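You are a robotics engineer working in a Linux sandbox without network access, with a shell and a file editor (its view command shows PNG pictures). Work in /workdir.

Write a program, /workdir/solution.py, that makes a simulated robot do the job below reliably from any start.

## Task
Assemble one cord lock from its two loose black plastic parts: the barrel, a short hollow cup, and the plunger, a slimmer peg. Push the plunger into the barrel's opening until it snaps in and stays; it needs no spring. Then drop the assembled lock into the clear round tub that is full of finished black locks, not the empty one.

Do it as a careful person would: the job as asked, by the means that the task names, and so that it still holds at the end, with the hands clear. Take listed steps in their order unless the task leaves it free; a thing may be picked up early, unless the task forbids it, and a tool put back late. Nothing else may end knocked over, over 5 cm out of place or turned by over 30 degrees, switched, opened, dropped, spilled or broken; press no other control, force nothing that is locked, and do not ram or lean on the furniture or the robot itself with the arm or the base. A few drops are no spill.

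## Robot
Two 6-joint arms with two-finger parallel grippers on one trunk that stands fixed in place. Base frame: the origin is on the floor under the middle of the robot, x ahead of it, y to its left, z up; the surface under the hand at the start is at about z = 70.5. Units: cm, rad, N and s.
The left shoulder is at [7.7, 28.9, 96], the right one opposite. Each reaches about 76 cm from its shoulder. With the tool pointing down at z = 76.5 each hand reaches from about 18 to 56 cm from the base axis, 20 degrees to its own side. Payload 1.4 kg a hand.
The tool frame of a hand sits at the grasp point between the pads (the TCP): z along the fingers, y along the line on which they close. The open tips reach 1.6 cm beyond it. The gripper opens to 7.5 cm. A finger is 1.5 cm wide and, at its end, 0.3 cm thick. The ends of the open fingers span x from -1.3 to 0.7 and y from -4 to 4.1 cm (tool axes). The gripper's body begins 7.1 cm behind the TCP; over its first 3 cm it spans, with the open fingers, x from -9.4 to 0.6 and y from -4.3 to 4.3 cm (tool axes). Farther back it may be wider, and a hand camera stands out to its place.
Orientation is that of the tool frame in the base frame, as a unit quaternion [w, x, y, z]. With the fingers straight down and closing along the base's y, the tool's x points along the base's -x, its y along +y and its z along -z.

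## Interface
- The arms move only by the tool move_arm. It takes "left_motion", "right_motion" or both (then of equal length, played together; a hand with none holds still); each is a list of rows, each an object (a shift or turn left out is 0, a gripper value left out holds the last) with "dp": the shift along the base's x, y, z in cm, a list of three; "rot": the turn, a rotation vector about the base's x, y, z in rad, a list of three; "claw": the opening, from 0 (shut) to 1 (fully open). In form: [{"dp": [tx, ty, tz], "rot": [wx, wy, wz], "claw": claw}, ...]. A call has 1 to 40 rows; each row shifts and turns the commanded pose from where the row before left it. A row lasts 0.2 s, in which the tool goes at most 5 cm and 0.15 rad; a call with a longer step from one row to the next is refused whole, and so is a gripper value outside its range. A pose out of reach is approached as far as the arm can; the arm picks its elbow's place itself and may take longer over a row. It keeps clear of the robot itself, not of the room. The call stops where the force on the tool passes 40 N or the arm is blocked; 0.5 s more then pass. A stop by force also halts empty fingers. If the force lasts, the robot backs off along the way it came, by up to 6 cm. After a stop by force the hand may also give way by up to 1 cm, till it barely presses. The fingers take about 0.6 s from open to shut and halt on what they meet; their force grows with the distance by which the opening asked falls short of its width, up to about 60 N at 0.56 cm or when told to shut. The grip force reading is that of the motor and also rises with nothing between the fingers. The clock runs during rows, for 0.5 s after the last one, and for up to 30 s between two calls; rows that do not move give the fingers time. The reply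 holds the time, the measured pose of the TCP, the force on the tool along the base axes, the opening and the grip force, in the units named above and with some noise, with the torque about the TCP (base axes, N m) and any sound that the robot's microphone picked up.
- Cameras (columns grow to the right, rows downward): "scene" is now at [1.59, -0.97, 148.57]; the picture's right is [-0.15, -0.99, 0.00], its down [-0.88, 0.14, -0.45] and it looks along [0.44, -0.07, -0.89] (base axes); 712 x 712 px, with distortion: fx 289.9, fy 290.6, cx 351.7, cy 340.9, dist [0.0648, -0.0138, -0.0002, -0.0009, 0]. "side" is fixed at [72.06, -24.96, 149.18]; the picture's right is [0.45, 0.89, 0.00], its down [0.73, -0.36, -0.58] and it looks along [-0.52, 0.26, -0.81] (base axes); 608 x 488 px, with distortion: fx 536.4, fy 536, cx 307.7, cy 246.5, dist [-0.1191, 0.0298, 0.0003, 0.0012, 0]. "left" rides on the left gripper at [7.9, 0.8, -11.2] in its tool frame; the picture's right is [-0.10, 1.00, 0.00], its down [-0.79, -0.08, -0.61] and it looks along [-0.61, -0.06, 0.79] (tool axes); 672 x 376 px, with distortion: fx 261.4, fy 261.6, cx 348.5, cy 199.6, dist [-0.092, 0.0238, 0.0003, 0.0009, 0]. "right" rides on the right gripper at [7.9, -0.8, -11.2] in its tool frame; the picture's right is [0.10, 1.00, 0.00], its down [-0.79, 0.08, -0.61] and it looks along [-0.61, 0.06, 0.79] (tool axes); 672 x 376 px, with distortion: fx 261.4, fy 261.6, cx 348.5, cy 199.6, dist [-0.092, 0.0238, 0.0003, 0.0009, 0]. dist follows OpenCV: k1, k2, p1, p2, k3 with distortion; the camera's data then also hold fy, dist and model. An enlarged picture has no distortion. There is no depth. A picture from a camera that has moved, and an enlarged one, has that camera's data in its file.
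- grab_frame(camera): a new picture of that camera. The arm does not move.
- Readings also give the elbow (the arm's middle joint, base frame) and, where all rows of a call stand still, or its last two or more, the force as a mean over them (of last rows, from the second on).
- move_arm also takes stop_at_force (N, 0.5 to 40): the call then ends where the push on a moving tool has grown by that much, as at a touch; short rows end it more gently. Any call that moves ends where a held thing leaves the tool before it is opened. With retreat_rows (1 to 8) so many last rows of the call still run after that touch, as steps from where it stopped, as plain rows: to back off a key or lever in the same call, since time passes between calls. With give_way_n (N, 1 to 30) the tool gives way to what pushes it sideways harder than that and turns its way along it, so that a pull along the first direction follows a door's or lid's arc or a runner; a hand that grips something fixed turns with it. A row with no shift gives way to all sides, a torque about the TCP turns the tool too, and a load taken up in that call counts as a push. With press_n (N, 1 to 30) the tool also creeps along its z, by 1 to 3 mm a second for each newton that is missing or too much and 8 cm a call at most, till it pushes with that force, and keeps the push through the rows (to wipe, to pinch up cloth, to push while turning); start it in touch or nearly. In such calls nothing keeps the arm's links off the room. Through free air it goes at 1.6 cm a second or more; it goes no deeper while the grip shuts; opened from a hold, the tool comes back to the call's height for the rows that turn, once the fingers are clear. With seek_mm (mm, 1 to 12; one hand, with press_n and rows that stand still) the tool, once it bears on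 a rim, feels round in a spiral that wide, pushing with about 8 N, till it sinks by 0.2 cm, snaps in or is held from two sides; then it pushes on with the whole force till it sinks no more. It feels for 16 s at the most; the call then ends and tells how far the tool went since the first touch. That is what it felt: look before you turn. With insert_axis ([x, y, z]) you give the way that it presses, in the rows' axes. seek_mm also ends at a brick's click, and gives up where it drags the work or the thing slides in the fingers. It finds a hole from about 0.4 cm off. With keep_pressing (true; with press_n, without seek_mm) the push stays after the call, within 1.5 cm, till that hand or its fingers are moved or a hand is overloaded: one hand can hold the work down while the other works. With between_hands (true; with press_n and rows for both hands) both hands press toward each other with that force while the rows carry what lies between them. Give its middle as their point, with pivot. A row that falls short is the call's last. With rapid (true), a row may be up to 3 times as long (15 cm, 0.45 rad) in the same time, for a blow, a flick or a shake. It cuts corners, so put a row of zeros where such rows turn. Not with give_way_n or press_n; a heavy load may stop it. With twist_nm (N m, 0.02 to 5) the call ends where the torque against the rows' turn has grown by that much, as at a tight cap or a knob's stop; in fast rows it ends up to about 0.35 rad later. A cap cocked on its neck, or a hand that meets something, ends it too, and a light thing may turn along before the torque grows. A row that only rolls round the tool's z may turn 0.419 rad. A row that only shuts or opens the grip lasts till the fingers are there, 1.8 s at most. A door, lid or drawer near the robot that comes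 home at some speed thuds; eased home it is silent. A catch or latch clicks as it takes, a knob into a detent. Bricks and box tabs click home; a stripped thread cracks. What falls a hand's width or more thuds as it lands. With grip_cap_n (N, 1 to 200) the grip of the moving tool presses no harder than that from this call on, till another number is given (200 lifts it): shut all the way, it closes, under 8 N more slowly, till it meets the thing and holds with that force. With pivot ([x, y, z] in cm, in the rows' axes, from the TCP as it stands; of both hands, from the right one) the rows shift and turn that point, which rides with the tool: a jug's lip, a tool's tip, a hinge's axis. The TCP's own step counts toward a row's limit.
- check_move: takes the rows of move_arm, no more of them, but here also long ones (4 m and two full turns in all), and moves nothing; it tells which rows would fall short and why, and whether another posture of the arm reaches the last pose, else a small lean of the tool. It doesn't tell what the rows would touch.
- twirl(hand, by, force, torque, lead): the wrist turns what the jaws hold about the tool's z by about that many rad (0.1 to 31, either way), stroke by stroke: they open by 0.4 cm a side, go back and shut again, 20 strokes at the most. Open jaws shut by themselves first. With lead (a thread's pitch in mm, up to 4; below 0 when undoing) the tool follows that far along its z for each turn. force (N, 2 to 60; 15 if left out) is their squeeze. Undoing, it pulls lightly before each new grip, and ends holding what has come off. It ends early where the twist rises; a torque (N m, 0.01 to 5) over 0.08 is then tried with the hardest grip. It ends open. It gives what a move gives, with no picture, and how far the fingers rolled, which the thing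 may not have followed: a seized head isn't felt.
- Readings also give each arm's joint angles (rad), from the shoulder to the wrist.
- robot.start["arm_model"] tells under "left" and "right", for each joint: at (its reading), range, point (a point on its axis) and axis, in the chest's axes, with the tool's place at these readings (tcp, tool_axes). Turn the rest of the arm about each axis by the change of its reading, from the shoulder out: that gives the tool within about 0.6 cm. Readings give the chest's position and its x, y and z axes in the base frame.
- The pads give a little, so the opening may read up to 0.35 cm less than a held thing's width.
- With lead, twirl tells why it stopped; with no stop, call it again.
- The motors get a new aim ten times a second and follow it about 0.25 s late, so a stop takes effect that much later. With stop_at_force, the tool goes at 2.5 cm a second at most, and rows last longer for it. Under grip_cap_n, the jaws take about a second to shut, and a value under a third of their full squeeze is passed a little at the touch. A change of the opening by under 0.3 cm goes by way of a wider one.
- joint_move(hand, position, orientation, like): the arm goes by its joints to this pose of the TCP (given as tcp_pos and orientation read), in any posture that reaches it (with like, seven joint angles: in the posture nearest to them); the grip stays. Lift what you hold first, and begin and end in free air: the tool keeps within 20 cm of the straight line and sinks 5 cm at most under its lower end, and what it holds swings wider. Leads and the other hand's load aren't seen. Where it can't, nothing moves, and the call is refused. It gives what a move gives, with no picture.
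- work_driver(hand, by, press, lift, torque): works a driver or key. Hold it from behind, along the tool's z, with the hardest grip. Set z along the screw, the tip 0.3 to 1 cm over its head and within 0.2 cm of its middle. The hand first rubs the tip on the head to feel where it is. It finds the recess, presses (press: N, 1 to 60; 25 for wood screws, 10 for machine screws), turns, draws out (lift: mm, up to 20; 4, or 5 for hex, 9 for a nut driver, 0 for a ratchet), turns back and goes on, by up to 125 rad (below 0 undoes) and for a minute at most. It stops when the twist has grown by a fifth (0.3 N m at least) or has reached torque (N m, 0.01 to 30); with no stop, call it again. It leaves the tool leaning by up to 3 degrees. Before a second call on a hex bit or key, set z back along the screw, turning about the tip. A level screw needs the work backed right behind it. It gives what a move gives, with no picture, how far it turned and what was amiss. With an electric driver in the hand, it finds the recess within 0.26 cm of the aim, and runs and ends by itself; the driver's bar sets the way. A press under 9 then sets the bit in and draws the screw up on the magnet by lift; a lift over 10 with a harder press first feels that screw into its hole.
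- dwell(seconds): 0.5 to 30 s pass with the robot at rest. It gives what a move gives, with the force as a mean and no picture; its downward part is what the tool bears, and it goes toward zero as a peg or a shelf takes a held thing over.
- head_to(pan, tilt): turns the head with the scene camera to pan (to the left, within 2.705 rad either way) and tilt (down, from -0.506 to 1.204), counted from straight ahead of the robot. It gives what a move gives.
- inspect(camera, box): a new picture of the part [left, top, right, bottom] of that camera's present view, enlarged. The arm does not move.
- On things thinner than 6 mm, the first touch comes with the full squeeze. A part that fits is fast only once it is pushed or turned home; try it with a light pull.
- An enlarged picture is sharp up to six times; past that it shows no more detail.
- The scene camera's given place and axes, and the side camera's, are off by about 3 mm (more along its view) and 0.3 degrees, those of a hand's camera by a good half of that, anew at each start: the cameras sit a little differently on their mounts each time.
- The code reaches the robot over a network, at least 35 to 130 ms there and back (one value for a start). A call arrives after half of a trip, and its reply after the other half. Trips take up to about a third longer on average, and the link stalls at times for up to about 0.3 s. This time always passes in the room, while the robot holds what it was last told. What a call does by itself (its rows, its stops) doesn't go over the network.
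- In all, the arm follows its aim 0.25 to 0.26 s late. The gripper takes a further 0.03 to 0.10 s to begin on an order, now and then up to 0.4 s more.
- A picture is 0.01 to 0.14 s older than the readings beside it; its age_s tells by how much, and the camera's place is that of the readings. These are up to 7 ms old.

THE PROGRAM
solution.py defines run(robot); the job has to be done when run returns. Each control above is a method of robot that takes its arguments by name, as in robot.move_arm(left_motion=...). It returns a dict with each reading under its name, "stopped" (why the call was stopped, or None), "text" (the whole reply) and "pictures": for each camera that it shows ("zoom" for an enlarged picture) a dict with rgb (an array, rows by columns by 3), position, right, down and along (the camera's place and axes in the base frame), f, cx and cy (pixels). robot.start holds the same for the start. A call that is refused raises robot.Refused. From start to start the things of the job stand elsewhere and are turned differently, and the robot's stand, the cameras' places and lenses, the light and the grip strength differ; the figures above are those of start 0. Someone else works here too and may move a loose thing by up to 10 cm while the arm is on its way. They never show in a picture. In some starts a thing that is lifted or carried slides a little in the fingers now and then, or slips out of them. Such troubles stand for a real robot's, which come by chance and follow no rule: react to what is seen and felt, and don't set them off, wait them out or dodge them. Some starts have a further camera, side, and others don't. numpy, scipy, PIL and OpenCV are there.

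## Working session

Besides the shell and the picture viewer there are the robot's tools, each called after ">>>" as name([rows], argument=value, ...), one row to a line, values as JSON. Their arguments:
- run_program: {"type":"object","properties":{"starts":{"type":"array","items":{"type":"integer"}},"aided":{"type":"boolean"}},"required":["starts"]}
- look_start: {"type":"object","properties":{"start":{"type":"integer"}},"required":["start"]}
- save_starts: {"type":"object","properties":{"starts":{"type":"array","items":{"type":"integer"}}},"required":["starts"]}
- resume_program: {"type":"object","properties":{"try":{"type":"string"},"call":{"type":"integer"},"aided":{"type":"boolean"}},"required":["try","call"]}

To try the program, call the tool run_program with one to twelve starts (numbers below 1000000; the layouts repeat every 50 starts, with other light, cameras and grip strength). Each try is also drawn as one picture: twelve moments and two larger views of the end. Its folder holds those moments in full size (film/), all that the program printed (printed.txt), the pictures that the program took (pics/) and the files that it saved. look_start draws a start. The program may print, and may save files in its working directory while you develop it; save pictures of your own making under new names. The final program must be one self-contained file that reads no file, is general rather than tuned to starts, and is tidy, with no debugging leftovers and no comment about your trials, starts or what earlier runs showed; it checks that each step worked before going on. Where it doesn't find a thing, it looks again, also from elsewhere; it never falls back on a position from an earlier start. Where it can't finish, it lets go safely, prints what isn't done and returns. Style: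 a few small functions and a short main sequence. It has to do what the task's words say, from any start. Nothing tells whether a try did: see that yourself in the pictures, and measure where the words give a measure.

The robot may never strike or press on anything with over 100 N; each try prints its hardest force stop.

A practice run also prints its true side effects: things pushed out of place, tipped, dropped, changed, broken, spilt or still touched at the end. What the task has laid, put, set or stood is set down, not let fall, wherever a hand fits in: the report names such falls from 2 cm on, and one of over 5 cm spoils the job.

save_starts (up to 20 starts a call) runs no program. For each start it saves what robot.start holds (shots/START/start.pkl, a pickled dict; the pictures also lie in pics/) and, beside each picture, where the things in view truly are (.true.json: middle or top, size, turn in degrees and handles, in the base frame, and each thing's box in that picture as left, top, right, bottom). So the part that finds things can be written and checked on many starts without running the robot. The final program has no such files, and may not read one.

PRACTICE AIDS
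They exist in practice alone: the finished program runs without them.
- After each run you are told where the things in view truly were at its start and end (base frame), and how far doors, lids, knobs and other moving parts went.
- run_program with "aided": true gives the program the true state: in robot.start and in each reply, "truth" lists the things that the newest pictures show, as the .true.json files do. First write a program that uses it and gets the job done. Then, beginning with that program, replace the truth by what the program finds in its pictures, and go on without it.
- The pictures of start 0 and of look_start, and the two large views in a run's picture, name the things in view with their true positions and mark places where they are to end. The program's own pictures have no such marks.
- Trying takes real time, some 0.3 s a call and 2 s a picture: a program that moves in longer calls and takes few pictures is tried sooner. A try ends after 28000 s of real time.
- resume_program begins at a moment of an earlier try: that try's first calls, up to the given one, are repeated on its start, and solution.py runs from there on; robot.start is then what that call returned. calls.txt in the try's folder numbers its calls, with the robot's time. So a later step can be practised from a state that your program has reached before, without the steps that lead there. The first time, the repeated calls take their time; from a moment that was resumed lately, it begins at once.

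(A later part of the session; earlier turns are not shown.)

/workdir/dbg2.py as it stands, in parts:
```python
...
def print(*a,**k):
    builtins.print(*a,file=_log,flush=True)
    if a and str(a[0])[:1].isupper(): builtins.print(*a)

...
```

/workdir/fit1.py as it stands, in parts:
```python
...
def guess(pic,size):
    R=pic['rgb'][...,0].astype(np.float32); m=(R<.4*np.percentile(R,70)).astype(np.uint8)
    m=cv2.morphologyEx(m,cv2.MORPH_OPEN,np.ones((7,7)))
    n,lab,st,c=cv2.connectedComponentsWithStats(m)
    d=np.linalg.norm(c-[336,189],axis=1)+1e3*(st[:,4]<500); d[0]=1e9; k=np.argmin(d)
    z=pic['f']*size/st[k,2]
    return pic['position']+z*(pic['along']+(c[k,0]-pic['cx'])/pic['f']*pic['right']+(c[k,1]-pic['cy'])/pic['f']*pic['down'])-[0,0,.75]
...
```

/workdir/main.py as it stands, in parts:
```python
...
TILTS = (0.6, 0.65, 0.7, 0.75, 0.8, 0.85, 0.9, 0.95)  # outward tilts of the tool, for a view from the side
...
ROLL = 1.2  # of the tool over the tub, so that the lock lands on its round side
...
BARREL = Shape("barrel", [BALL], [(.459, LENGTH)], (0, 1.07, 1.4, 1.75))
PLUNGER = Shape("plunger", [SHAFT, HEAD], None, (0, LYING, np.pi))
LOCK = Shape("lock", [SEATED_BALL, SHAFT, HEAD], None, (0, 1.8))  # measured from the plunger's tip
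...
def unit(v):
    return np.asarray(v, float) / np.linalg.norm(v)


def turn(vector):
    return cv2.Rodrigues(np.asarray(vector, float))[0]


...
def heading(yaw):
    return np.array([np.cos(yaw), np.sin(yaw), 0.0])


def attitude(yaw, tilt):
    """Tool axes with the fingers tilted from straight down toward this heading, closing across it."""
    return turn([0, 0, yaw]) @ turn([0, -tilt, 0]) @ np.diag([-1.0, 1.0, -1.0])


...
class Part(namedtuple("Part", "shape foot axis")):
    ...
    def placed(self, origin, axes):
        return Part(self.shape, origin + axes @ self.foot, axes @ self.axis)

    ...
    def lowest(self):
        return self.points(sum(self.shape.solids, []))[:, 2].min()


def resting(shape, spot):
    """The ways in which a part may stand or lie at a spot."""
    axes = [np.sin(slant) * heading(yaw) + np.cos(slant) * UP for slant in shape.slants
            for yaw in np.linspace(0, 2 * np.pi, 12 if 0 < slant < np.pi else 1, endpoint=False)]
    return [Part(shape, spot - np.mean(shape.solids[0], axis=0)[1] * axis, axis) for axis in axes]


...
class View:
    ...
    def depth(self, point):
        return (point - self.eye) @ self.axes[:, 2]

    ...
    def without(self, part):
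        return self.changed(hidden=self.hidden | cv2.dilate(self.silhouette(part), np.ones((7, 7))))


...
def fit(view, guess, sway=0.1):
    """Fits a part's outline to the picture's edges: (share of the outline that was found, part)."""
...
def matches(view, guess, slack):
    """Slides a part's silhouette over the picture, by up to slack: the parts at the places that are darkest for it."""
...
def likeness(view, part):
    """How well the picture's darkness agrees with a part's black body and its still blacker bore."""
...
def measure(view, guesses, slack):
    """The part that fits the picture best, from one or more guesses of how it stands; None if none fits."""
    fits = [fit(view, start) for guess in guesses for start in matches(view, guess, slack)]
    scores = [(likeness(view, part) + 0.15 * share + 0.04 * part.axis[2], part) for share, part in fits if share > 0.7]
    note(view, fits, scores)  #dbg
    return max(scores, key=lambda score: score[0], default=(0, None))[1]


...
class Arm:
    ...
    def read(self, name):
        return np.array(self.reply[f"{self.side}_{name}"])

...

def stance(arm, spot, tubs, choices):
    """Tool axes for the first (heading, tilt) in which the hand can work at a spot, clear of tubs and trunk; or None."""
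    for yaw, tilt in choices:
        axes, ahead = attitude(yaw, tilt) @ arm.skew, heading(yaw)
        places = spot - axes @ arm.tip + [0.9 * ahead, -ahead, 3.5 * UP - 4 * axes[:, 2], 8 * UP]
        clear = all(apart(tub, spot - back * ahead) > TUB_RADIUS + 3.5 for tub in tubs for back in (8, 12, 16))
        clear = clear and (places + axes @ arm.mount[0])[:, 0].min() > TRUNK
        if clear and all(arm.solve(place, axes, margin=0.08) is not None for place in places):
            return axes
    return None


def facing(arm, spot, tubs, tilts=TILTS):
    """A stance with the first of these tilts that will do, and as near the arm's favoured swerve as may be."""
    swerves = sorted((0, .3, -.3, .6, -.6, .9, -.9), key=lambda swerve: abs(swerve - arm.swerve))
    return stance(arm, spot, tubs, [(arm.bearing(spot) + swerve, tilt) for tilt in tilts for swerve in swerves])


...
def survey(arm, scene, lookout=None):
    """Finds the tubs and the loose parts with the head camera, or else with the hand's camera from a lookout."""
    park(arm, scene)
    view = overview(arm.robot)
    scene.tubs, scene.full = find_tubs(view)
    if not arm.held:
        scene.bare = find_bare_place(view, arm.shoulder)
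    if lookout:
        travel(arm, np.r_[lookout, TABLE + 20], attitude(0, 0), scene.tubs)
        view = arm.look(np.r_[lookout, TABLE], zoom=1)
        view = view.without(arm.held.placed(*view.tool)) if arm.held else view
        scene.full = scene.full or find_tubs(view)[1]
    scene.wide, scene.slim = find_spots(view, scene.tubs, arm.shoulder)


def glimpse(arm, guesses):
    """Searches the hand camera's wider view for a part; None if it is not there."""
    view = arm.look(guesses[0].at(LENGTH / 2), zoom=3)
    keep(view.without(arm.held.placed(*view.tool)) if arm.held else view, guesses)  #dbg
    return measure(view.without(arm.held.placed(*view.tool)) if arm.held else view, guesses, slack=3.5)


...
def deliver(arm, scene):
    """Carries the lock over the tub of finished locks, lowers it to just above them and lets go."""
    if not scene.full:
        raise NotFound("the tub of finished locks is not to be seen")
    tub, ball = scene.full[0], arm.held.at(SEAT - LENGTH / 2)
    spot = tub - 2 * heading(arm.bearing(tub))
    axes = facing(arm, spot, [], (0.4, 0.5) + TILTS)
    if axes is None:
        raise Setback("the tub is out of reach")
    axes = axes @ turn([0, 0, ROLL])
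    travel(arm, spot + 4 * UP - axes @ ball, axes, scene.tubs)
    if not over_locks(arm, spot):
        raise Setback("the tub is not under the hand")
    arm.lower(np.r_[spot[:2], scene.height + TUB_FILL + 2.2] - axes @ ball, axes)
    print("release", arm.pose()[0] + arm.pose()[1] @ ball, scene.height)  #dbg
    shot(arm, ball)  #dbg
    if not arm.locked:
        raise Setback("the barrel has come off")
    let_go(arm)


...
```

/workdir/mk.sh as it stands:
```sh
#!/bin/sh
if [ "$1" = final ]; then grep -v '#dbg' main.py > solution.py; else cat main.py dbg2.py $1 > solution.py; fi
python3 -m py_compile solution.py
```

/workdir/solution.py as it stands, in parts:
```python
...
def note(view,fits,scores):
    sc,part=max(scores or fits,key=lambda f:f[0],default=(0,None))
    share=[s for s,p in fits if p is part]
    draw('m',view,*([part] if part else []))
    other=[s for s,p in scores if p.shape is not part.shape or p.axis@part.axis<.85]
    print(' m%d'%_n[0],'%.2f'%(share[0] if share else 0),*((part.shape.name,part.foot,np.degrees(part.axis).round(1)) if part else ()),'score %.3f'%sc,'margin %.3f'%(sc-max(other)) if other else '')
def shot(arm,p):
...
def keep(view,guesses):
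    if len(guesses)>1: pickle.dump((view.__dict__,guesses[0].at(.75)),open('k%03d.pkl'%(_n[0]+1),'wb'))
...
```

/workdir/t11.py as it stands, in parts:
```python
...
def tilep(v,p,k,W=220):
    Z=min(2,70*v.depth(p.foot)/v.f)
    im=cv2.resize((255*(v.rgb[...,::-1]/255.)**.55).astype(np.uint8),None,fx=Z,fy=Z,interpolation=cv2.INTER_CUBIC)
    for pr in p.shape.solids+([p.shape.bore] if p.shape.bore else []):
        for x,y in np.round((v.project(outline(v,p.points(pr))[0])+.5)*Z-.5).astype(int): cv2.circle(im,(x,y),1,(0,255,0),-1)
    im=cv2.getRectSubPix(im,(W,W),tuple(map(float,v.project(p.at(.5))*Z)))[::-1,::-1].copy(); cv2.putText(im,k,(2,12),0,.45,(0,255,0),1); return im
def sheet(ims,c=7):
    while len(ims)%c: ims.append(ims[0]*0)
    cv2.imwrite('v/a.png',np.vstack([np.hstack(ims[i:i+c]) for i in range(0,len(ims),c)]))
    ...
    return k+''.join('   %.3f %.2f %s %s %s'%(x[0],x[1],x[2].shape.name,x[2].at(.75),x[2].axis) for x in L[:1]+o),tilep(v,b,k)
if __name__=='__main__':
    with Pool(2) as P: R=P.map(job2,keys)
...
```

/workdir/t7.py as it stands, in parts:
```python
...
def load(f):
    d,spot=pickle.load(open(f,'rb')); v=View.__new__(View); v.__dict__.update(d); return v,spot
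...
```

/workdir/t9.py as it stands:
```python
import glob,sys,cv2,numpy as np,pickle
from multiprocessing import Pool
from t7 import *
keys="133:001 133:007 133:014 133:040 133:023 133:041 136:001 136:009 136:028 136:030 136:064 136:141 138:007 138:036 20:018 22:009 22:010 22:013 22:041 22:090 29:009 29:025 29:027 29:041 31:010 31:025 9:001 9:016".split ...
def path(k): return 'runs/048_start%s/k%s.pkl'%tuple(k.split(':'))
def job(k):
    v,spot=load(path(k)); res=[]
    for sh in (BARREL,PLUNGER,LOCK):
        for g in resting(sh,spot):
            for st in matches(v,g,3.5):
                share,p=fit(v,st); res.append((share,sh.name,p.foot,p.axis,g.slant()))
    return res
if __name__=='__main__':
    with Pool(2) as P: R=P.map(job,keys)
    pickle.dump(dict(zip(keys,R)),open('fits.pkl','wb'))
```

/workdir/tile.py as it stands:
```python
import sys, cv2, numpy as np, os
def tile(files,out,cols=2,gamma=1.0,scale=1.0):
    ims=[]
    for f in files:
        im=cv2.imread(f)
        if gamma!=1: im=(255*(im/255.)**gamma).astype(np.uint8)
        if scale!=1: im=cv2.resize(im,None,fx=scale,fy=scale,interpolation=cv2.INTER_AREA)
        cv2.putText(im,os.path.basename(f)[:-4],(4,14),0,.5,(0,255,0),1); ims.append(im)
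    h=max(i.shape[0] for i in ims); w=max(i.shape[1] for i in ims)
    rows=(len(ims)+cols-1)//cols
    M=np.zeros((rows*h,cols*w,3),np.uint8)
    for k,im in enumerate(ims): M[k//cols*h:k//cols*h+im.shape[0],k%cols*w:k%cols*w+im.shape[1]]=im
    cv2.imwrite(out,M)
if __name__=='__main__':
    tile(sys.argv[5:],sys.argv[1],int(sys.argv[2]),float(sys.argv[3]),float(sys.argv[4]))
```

```bash
cd /workdir && cut -c1-330 runs/053_start2009/log.txt | head -32; echo; grep -v "held" runs/053_start2021/log.txt | cut -c1-400 | sed -n '1,48p'; grep -A3 "^stop" runs/053_start2021/log.txt | cut -c1-400; python3 tile.py v/a.png 3 1 0.8 runs/053_start2009/d00[1-6]_*.jpg
```

```text
SWERVE -0.6
tip [ 0.31 -0.16 -0.03] 0.006996919104151983
spot [34.95 10.05 71.25] core -1.57 flank -1.41 around -0.05
spot [57.9  -4.35 71.25] core -1.39 flank -0.39 around 0.01
 m1 0.80 plunger [58.61 -4.2  71.62] [ 24.5 -51.4   5.8] score 0.955 
 m2 0.86 plunger [58.76 -4.75 71.4 ] [ 19.6 -53.5   6.1] score 0.960 
 m3 0.48 plunger [58.98 -5.16 71.31] [ 21.9 -52.7   5.4] score 0.479 
Trying again: the part has gone from under the fingers.
spot [34.95 10.05 71.25] core -1.57 flank -1.41 around -0.05
spot [57.9  -4.35 71.25] core -1.39 flank -0.39 around 0.02
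 m4 0.72 plunger [58.57 -3.89 71.28] [ 0.9 -0.2 57.3] score 1.037 margin 0.077
 m5 0.94 plunger [59.47 -5.89 70.4 ] [ 0.5  0.4 57.3] score 1.031 
stop 0 3 [59.46 -5.69 76.09] [59.21 -4.7  77.61] [0.57 1.45 0.   0.33 0.75 1.55 0.01] time_s: 47.1
left_tcp_pos: [59.21, -4.7, 77.61]
left_orientation: [0.285, 0.27, 0.915, -0.092]
left_wrist_force: [-6.3, 4.4, 2.7]
left_moment: [-0.07, -0.03, -0.05]
left_gripper_width: 2.45
left_grip_force: 0.1
left_joint angles: [0.574, 1.45, 0.0, 0.333, 0.75, 1.555, 0.005]
left_elbow: [29.7, 14.71, 99.21]
left hand out of reach, approached as far as the arm can: row 2 (row 2: the arm is stretched; short by 1.2 cm and 0.0 rad)
right_tcp_pos: [22.0, -50.14, 98.45]
right_orientation: [0.04, 0.435
Trying again: the arm stopped: out of reach.
stop 0 5 [59.21 -4.7  80.61] [58.56 -4.3  77.73] [0.57 1.45 0.   0.32 0.8  1.55 0.01] time_s: 48.5
left_tcp_pos: [58.56, -4.3, 77.73]
left_orientation: [0.269, 0.271, 0.92, -0.088]
left_wrist_force: [0.4, 0.2, -2.8]
left_moment: [-0.02, -0.04, -0.05]
left_gripper_width: 2.45
left_grip_force: 0.1

SWERVE -0.9
tip [ 0.19  0.1  -0.46] 0.0062628586612054615
spot [37.5  10.65 71.25] core -1.57 flank -1.35 around -0.08
spot [53.85 -5.25 71.25] core -1.33 flank -0.45 around -0.00
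 m1 0.99 plunger [54.33 -5.75 71.1 ] [-0.2  0.9 57.3] score 1.115 margin 0.176
 m2 0.97 plunger [54.17 -5.9  71.15] [-0.2  1.9 57.3] score 1.034 
 m3 0.88 plunger [54.1  -5.59 71.3 ] [-0.4  1.3 57.3] score 1.084 
grip miss [-0.42  0.37 -1.71] calls 7
 m4 0.84 plunger [54.12 -5.49 71.19] [-0.3  1.6 57.3] score 1.032 
grip miss [ 0.01  0.17 -0.07] calls 10
 m5 0.78 plunger [54.16 -5.68 71.25] [-0.5  2.7 57.2] score 1.000 
grip miss [ 0.21 -0.28  0.18] calls 13
 m6 0.85 plunger [54.17 -5.55 71.35] [-0.2  1.9 57.3] score 1.041 
grip miss [-0.17  0.05 -0.1 ] calls 15
 m7 0.79 plunger [54.17 -5.63 71.26] [-0.5  2.6 57.2] score 0.979 
grip miss [ 0.3  -0.25  0.41] calls 17
 m8 0.84 plunger [54.13 -5.57 71.37] [-0.4  2.  57.3] score 1.035 
grip miss [-0.14  0.13 -0.03] calls 24
 m9 0.86 plunger [54.19 -5.58 71.43] [-0.7  1.8 57.3] score 1.031 
grip miss [ 0.12 -0.02 -0.03] calls 29
 m10 1.00 plunger [53.85 -5.53 73.42] [ 0.7  1.6 57.3] score 1.149 
 m11 1.00 plunger [53.84 -5.54 73.43] [ 0.9  1.7 57.3] score 1.150 
 m12 1.00 barrel [38.3  10.46 70.77] [-0.2  0.2 57.3] score 1.052 margin 0.052
lean 0.3
 m13 0.99 barrel [38.06 10.8  70.8 ] [ 0.1  1.1 57.3] score 1.085 
 m14 1.00 plunger [38.51  9.73 72.91] [-2.8 16.8 54.7] score 1.085 
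entry ahead 1.784 radial -0.388 side 0.861 calls 34 [1.24 0.07 2.27]
 m15 0.98 barrel [38.16 10.79 70.88] [-0.2  1.6 57.3] score 1.064 
 m16 1.00 plunger [38.11 10.36 72.6 ] [-2.  15.8 55. ] score 1.088 
entry ahead 0.657 radial -0.147 side 0.412 calls 41 [1.27 0.07 2.22]
 m17 0.99 barrel [38.12 10.75 70.88] [-0.1  1.4 57.3] score 1.060 
 m18 1.00 plunger [38.41 10.51 72.57] [-2.9 16.  55. ] score 1.105 
entry ahead 0.541 radial -0.039 side 0.122 calls 42 [1.28 0.07 2.2 ]
 m19 1.00 barrel [38.1  10.7  70.88] [ 0.1  1.4 57.3] score 1.057 
 m20 1.00 plunger [38.56 10.58 72.61] [-3.3 15.9 54.9] score 1.112 
entry ahead 0.658 radial 0.106 side -0.040 calls 43 [1.27 0.07 2.21]
 m21 1.00 barrel [38.11 10.75 70.85] [ 0.1  1.3 57.3] score 1.057 
 m22 1.00 plunger [38.65 10.59 72.57] [-3.7 16.  54.9] score 1.106 
entry ahead 0.682 radial 0.072 side -0.035 calls 49 [1.26 0.07 2.22]
 m23 0.74 barrel [36.93 10.71 70.87] [ 0.9  1.  57.3] score 0.882 
depth 0.793 far -0.976 aside 0.449 share 1.00 angle 13.5 [ 0.07  0.01 -0.11]
 m25 0.00 score 0.000 
MISS 0.06
 m26 0.93 plunger [35.96 11.39 75.53] [ 2.6 13.7 55.6] score 0.991 
 m27 0.78 barrel [36.84 10.46 70.74] [-0.4  0.  57.3] score 0.834 
lean 0.3
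 m28 0.60 barrel [36.65 10.59 70.86] [-0.6  0.6 57.3] score 0.599 
Trying again: the barrel has gone from under the plunger.
stop 0 21 [ 37.11 -13.66  83.12] [ 37.28 -13.1   83.43] [ 0.91  0.8   0.    1.34  0.74  1.24 -2.05] time_s: 273.0
left_tcp_pos: [37.28, -13.1, 83.43]
left_orientation: [0.199, 0.976, 0.065, -0.065]
left_wrist_force: [-5.1, 6.9, 0.3]
--
stop 0 34 [ 37.11 -13.66  83.12] [ 37.42 -13.11  83.2 ] [ 0.91  0.8   0.    1.33  0.73  1.25 -2.05] time_s: 289.7
left_tcp_pos: [37.42, -13.11, 83.2]
left_orientation: [0.196, 0.976, 0.067, -0.061]
left_wrist_force: [0.1, 1.7, 0.1]
```

View /workdir/v/a.png

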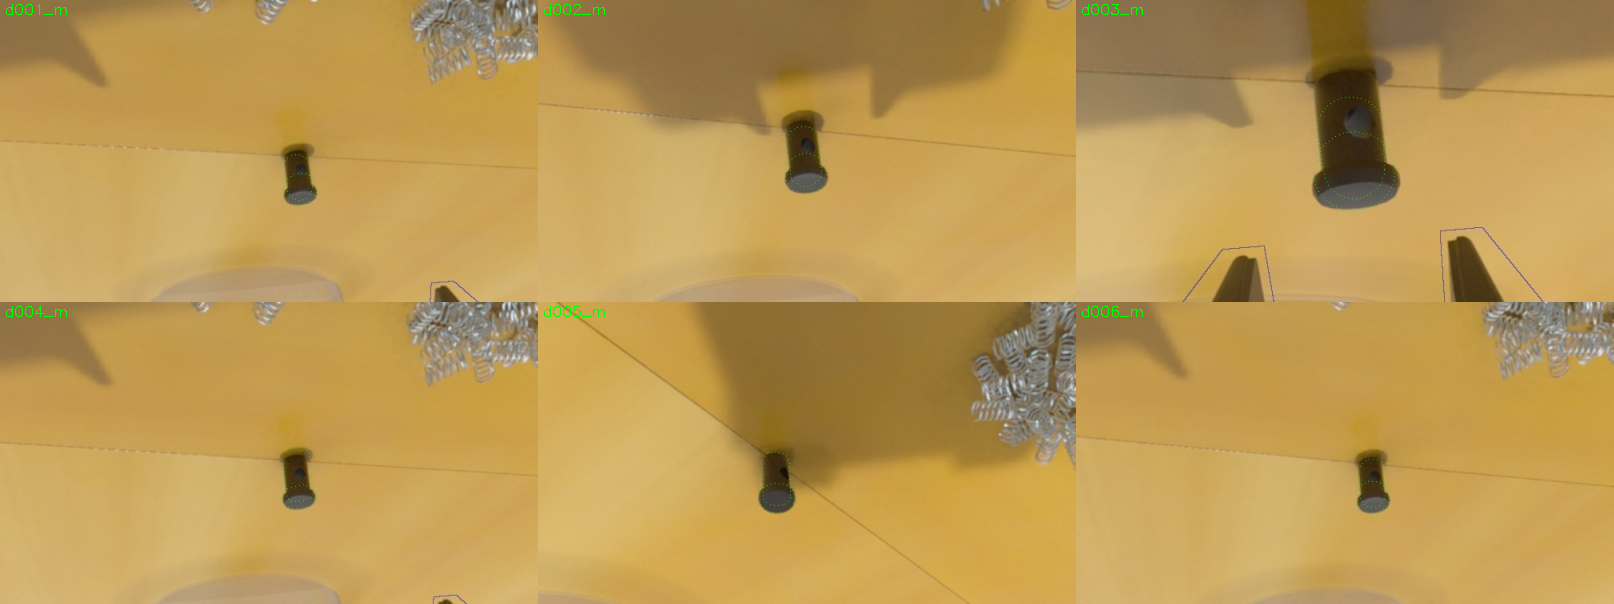

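```bash
cd /workdir && cat > t14.py <<'E'
from t11 import *
ims=[]
for f in sorted(glob.glob('runs/053_start2009/k*.pkl'))[:3]+['runs/049_start1022/k001.pkl']:
    v,spot=load(f); print(f,spot)
    g=resting(PLUNGER,spot)[0]
    for far in (-2,-1,0,1,2,3):
        g2=g._replace(foot=g.foot+far*unit(g.foot-v.eye))
        for st in matches(v,g2,3.5):
            s,p=fit(v,st); print('  ',far,'%.2f %.3f'%(s,likeness(v,p)),p.foot,'%.2f'%v.depth(p.foot)); 
            if s>.4: ims.append(tilep(v,p,'%d %.2f'%(far,s)))
sheet(ims,6)
E
python3 t14.py
```

```text
runs/053_start2009/k001.pkl [57.9  -4.35 71.25]
   -2 0.67 0.884 [58.55 -3.77 71.33] 17.56
   -1 0.69 0.890 [58.56 -4.06 71.21] 17.85
   0 0.69 0.893 [58.59 -4.12 71.18] 17.92
   1 1.00 0.923 [59.28 -5.76 70.41] 19.77
   2 1.00 0.923 [59.3  -5.81 70.39] 19.83
   3 1.00 0.922 [59.33 -5.89 70.35] 19.92
runs/053_start2009/k004.pkl [57.9  -4.35 71.25]
   -2 0.70 0.877 [58.46 -3.61 71.43] 17.43
   -1 0.69 0.883 [58.52 -3.76 71.36] 17.59
   0 0.72 0.889 [58.57 -3.89 71.28] 17.74
   1 1.00 0.921 [59.26 -5.79 70.38] 19.85
   2 1.00 0.920 [59.28 -5.84 70.36] 19.90
   3 1.00 0.921 [59.31 -5.92 70.32] 19.99
runs/053_start2009/k006.pkl [57.9  -4.35 71.25]
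   -2 0.68 0.872 [58.39 -3.55 71.6 ] 17.07
   -1 0.68 0.877 [58.43 -3.64 71.54] 17.17
   0 0.69 0.880 [58.47 -3.75 71.47] 17.29
   1 0.70 0.889 [58.55 -3.95 71.34] 17.52
   2 0.99 0.909 [59.23 -5.85 70.34] 19.63
   3 1.00 0.910 [59.25 -5.9  70.31] 19.68
runs/049_start1022/k001.pkl [59.55 -4.65 71.25]
   -2 0.99 0.917 [59.7  -6.81 71.84] 19.26
   -2 0.36 0.695 [59.95 -1.66 71.87] 16.45
   -1 0.98 0.921 [59.8  -6.89 71.79] 19.40
   -1 0.40 0.697 [60.03 -1.68 71.83] 16.54
   0 0.98 0.922 [59.87 -6.95 71.76] 19.50
   0 0.36 0.695 [60.06 -1.71 71.82] 16.58
   1 1.00 0.924 [59.91 -6.98 71.73] 19.55
   1 0.26 0.609 [62.   -2.65 70.94] 18.78
   2 1.00 0.926 [59.98 -7.04 71.7 ] 19.64
   2 0.32 0.568 [62.95 -3.13 70.5 ] 19.87
   3 0.99 0.927 [60.03 -7.07 71.68] 19.70
   3 0.36 0.540 [63.77 -3.52 70.13] 20.80
```

View /workdir/v/a.png

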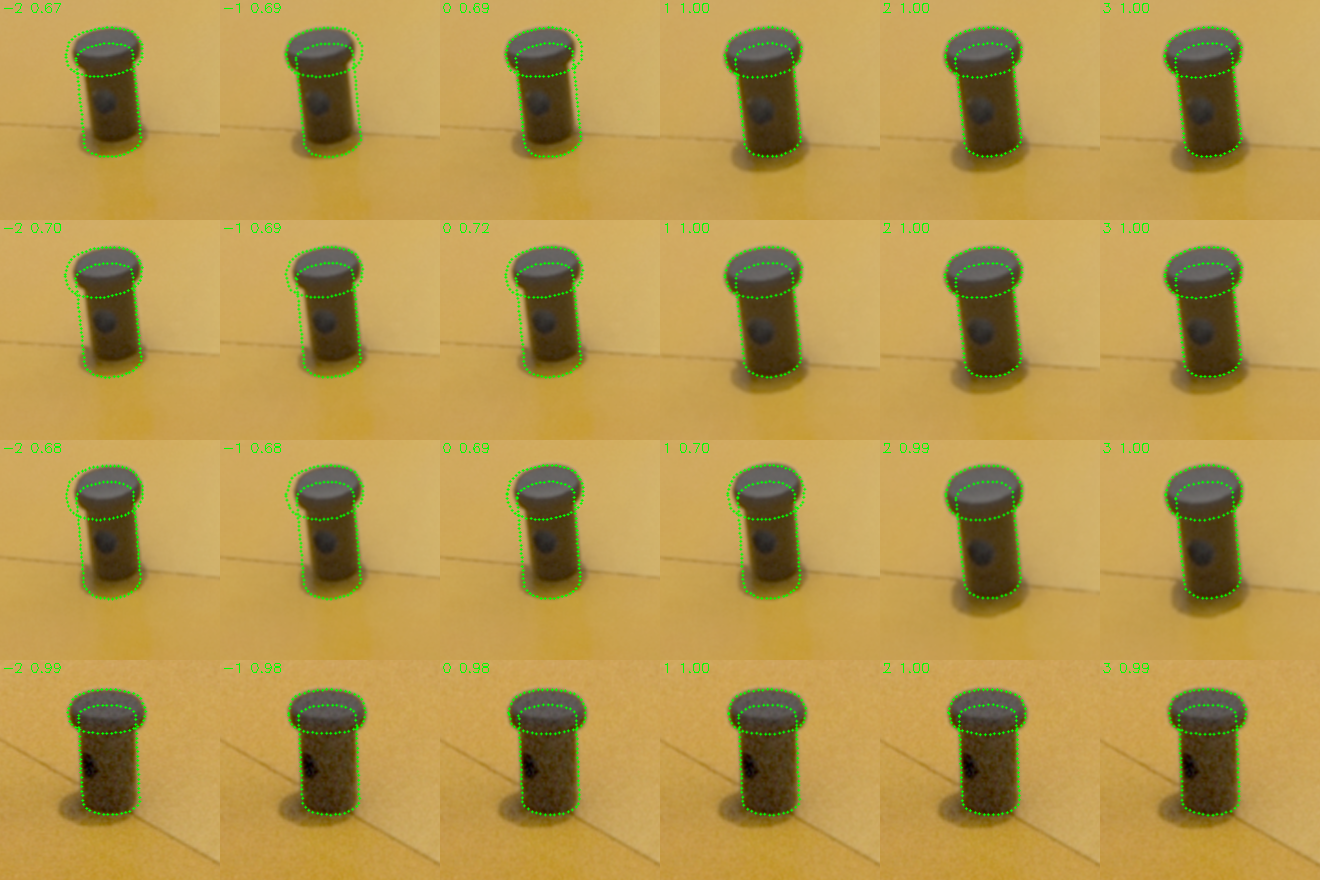

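```bash
cd /workdir && python3 - <<'E'
s=open('main.py').read()
s=s.replace('''    keep(view.without(arm.held.placed(*view.tool)) if arm.held else view, guesses)  #dbg
    return measure(view.without(arm.held.placed(*view.tool)) if arm.held else view, guesses, slack=3.5)''','''    view = view.without(arm.held.placed(*view.tool)) if arm.held else view
    keep(view, guesses)  #dbg
    farther = [guess._replace(foot=guess.foot + 2.5 * unit(guess.foot - view.eye)) for guess in guesses]
    return measure(view, guesses + farther, slack=3.5)''')
s=s.replace("def stance(arm, spot, tubs, choices):","def stance(arm, spot, tubs, choices, roll=0):")
s=s.replace("axes, ahead = attitude(yaw, tilt) @ arm.skew, heading(yaw)","axes, ahead = attitude(yaw, tilt) @ arm.skew @ turn([0, 0, roll]), heading(yaw)")
s=s.replace("def facing(arm, spot, tubs, tilts=TILTS):","def facing(arm, spot, tubs, tilts, roll=0):")
s=s.replace("for tilt in tilts for swerve in swerves])","for tilt in tilts for swerve in swerves], roll)")
s=s.replace("axes = facing(arm, spot, [], (0.4, 0.5) + TILTS)\n","axes = facing(arm, spot, [], (0.4, 0.5) + TILTS, ROLL)\n")
s=s.replace("    axes = axes @ turn([0, 0, ROLL])\n","")
open('main.py','w').write(s)
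E
./mk.sh final; cp solution.py clean.py
cat > t15.py <<'E'
from t11 import *
def job3(f):
    v,spot=load(f); G=[g for sh in (BARREL,PLUNGER,LOCK) for g in resting(sh,spot)]
    G+=[g._replace(foot=g.foot+2.5*unit(g.foot-v.eye)) for g in G]
    fits=[fit(v,st) for g in G for st in matches(v,g,3.5)]
    L=sorted([(likeness(v,p)+.15*s+.04*p.axis[2],s,p) for s,p in fits if s>.7],key=lambda x:-x[0])
    if not L: return f,None
    b=L[0][2]; o=[x for x in L if x[2].shape is not b.shape or x[2].axis@b.axis<.85][:1]
    k=f[5:8]+f.split('start')[1][:-4].replace('/k',':').rjust(9)
    return k+' %.2f %s %s z%.1f'%(L[0][1],b.shape.name,b.axis,b.lowest())+(' margin %.3f'%(L[0][0]-o[0][0]) if o else ''),tilep(v,b,k,160)
if __name__=='__main__':
    fs=[path(k) for k in '133:014 133:023 133:041 136:028 138:036 22:009 29:025 31:025 20:018'.split()]+sorted(glob.glob('runs/049*/k*.pkl')+glob.glob('runs/053*/k*.pkl'))
    with Pool(2) as P: R=P.map(job3,fs)
    for t,_ in R: print(t)
    sheet([im for _,im in R if im is not None],11)
E
time python3 t15.py
```

```text
048  133:014 0.83 plunger [0.58 0.81 0.11] z69.4 margin 0.004
048  133:023 1.00 barrel [0.88 0.01 0.48] z69.1 margin 0.001
048  133:041 1.00 barrel [ 0.05 -0.01  1.  ] z68.9 margin 0.026
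048  136:028 0.92 barrel [-0.82  0.28  0.5 ] z68.9 margin 0.067
048  138:036 1.00 lock [ 0.37 -0.9  -0.23] z70.1 margin 0.067
048   22:009 0.96 barrel [-0.02 -0.    1.  ] z71.7 margin 0.033
048   29:025 1.00 barrel [-0.3   0.79  0.54] z71.2 margin 0.097
048   31:025 0.99 lock [ 0.02 -0.02  1.  ] z69.5 margin 0.131
048   20:018 1.00 barrel [0.01 0.   1.  ] z70.2 margin 0.085
049 1001:001 0.99 plunger [-0.03 -0.01  1.  ] z71.5 margin 0.202
049 1001:008 1.00 barrel [-0.04 -0.01  1.  ] z71.6 margin 0.063
049 1010:001 0.99 plunger [-0.02  0.01  1.  ] z71.7 margin 0.171
049 1010:007 1.00 barrel [-0.03  0.01  1.  ] z71.4 margin 0.080
049 1010:107 0.98 plunger [-0.02 -0.02  1.  ] z71.2 margin 0.164
049 1010:113 1.00 barrel [-0.03  0.01  1.  ] z71.3 margin 0.076
049 1011:001 0.99 plunger [-0.01 -0.02  1.  ] z70.0 margin 0.140
049 1011:009 1.00 barrel [ 0.01 -0.03  1.  ] z70.1 margin 0.034
049 1016:001 0.99 plunger [-0.02 -0.    1.  ] z71.1 margin 0.162
049 1016:007 1.00 barrel [-0.01 -0.01  1.  ] z71.0 margin 0.062
049 1019:001 0.99 plunger [0.02 0.04 1.  ] z70.4 margin 0.160
049 1019:034 1.00 barrel [0.03 0.02 1.  ] z70.2 margin 0.065
049 1022:001 1.00 plunger [-0.03 -0.    1.  ] z71.7 margin 0.063
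049 1022:010 0.95 barrel [-0.01 -0.01  1.  ] z71.5 margin 0.023
049 1027:001 0.99 plunger [-0.02  0.01  1.  ] z71.8 margin 0.168
049 1027:015 1.00 barrel [-0.03  0.01  1.  ] z71.8 margin 0.066
049 1032:001 1.00 plunger [-0.01  0.02  1.  ] z71.6 margin 0.163
049 1032:011 0.98 barrel [-0.01  0.01  1.  ] z71.1 margin 0.062
049 1035:001 1.00 plunger [0.01 0.03 1.  ] z70.7 margin 0.160
049 1035:011 1.00 barrel [0.01 0.02 1.  ] z70.4 margin 0.033
049 1037:001 0.99 plunger [-0.02  0.01  1.  ] z71.7 margin 0.159
049 1037:007 1.00 barrel [-0.03  0.01  1.  ] z71.3 margin 0.039
053 2004:001 1.00 plunger [-0.01  0.06  1.  ] z71.0 margin 0.164
053 2004:008 1.00 barrel [0.01 0.03 1.  ] z70.6 margin 0.061
053 2009:001 1.00 plunger [0.03 0.01 1.  ] z70.4 margin 0.158
053 2009:004 1.00 plunger [0.02 0.01 1.  ] z70.3 margin 0.151
053 2009:006 0.99 plunger [0.02 0.01 1.  ] z70.3 margin 0.122
053 2009:009 1.00 plunger [0.02 0.01 1.  ] z70.3 margin 0.110
053 2012:001 1.00 plunger [-0.04 -0.03  1.  ] z70.5 margin 0.152
053 2012:009 1.00 barrel [-0.01 -0.04  1.  ] z70.3 margin 0.065
053 2017:001 1.00 plunger [-0.    0.01  1.  ] z70.8 margin 0.149
053 2017:010 1.00 barrel [ 0.01 -0.    1.  ] z70.5 margin 0.031
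053 2019:001 1.00 plunger [0.03 0.03 1.  ] z70.5 margin 0.158
053 2019:009 1.00 barrel [0.04 0.   1.  ] z70.3 margin 0.065
053 2021:001 0.99 plunger [-0.    0.02  1.  ] z71.1 margin 0.175
053 2021:012 1.00 barrel [-0.  0.  1.] z70.8 margin 0.052
053 2021:031 0.95 barrel [-0.65  0.58  0.49] z70.8 margin 0.079
053 2021:033 0.94 barrel [-0.64  0.57  0.51] z70.6 margin 0.066
053 2021:042 1.00 plunger [-0.01  0.01  1.  ] z70.7 margin 0.160
053 2021:048 1.00 barrel [-0. -0.  1.] z70.6 margin 0.036
real	1m16.054s
user	2m14.498s
sys	0m0.506s
```

View /workdir/v/a.png

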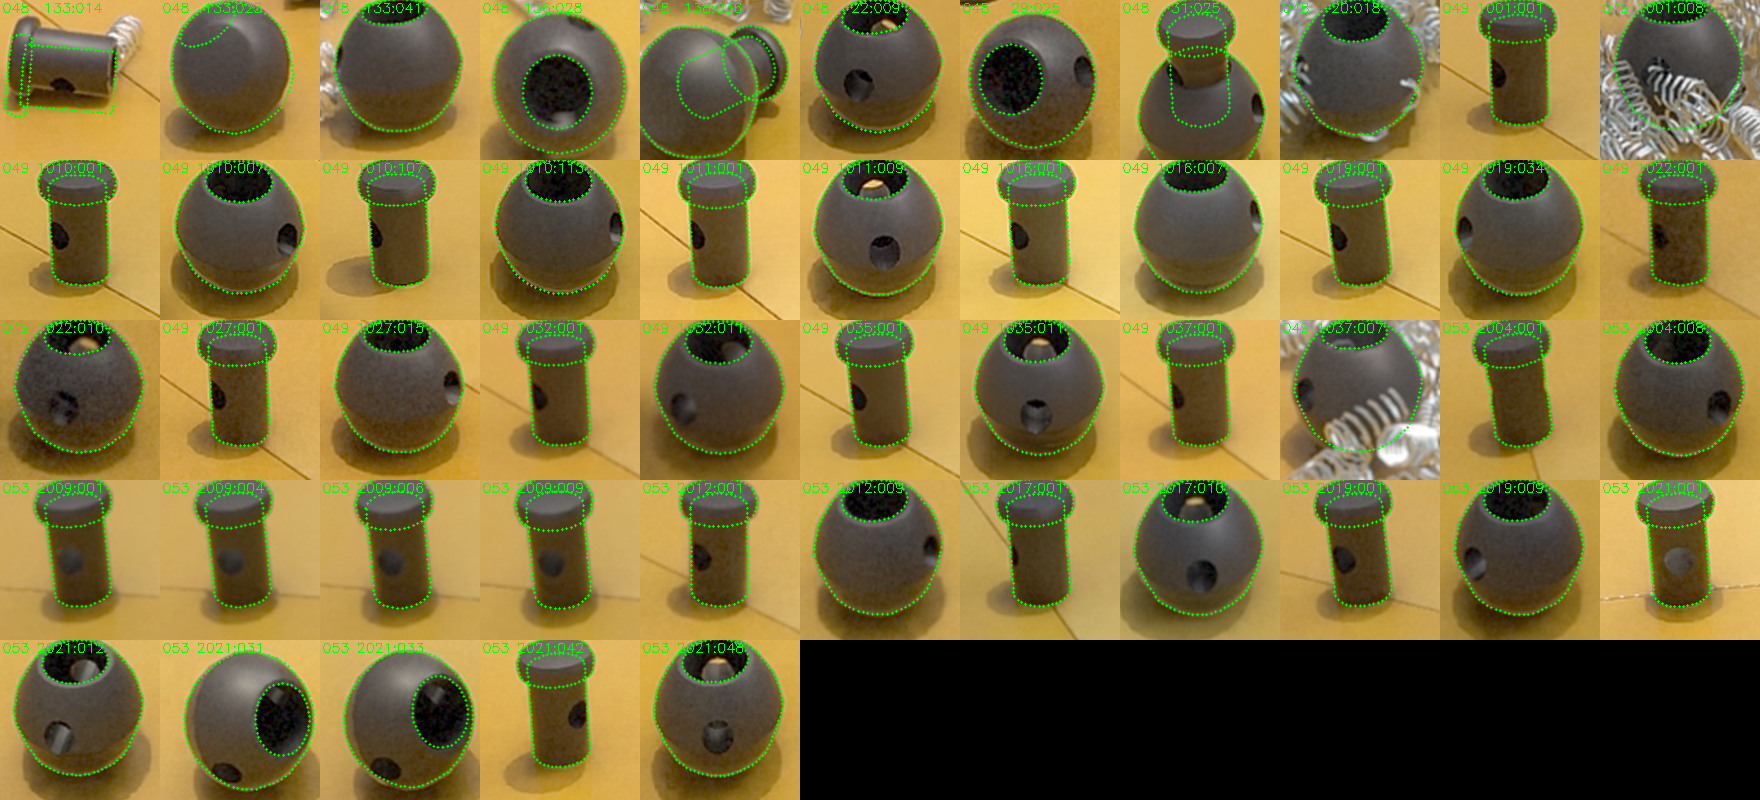

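```bash
cd /workdir && sed -i 's/0.15 \* share + 0.04 \* part.axis\[2\]/0.15 * share + 0.06 * part.axis[2]/' main.py && ./mk.sh && cat > st.py <<'E'
import glob,re,sys,numpy as np
def nums(s): return np.array([float(x) for x in re.findall(r'-?\d+\.?\d*(?:e-?\d+)?',s)])
for f in sorted(glob.glob('runs/%s_*/log.txt'%sys.argv[1])):
    L=open(f).read().split('\n'); g=lambda p:[l for l in L if l.startswith(p)]
    sh=[float(l.split()[1]) for l in g(' m')]
    print(f[14:-8].rjust(6),'tips',len(g('tip')),'gripit',len(g('grip miss')),'h',[l.split()[-1] for l in g(' held')][:1],'lean',[round(nums(l)[0],2) for l in g('lean')],'entries',len(g('entry')),
      'depth',[l.split()[1][:4] for l in g('depth')],'F',[l.split()[1] for l in g('pressed')],'heap',[l.split()[1][:4] for l in g('heap')],'minshare %.2f'%min(sh),'mg',[l.split()[-1] for l in L if 'margin' in l])
E
```

```text
(no output)
```

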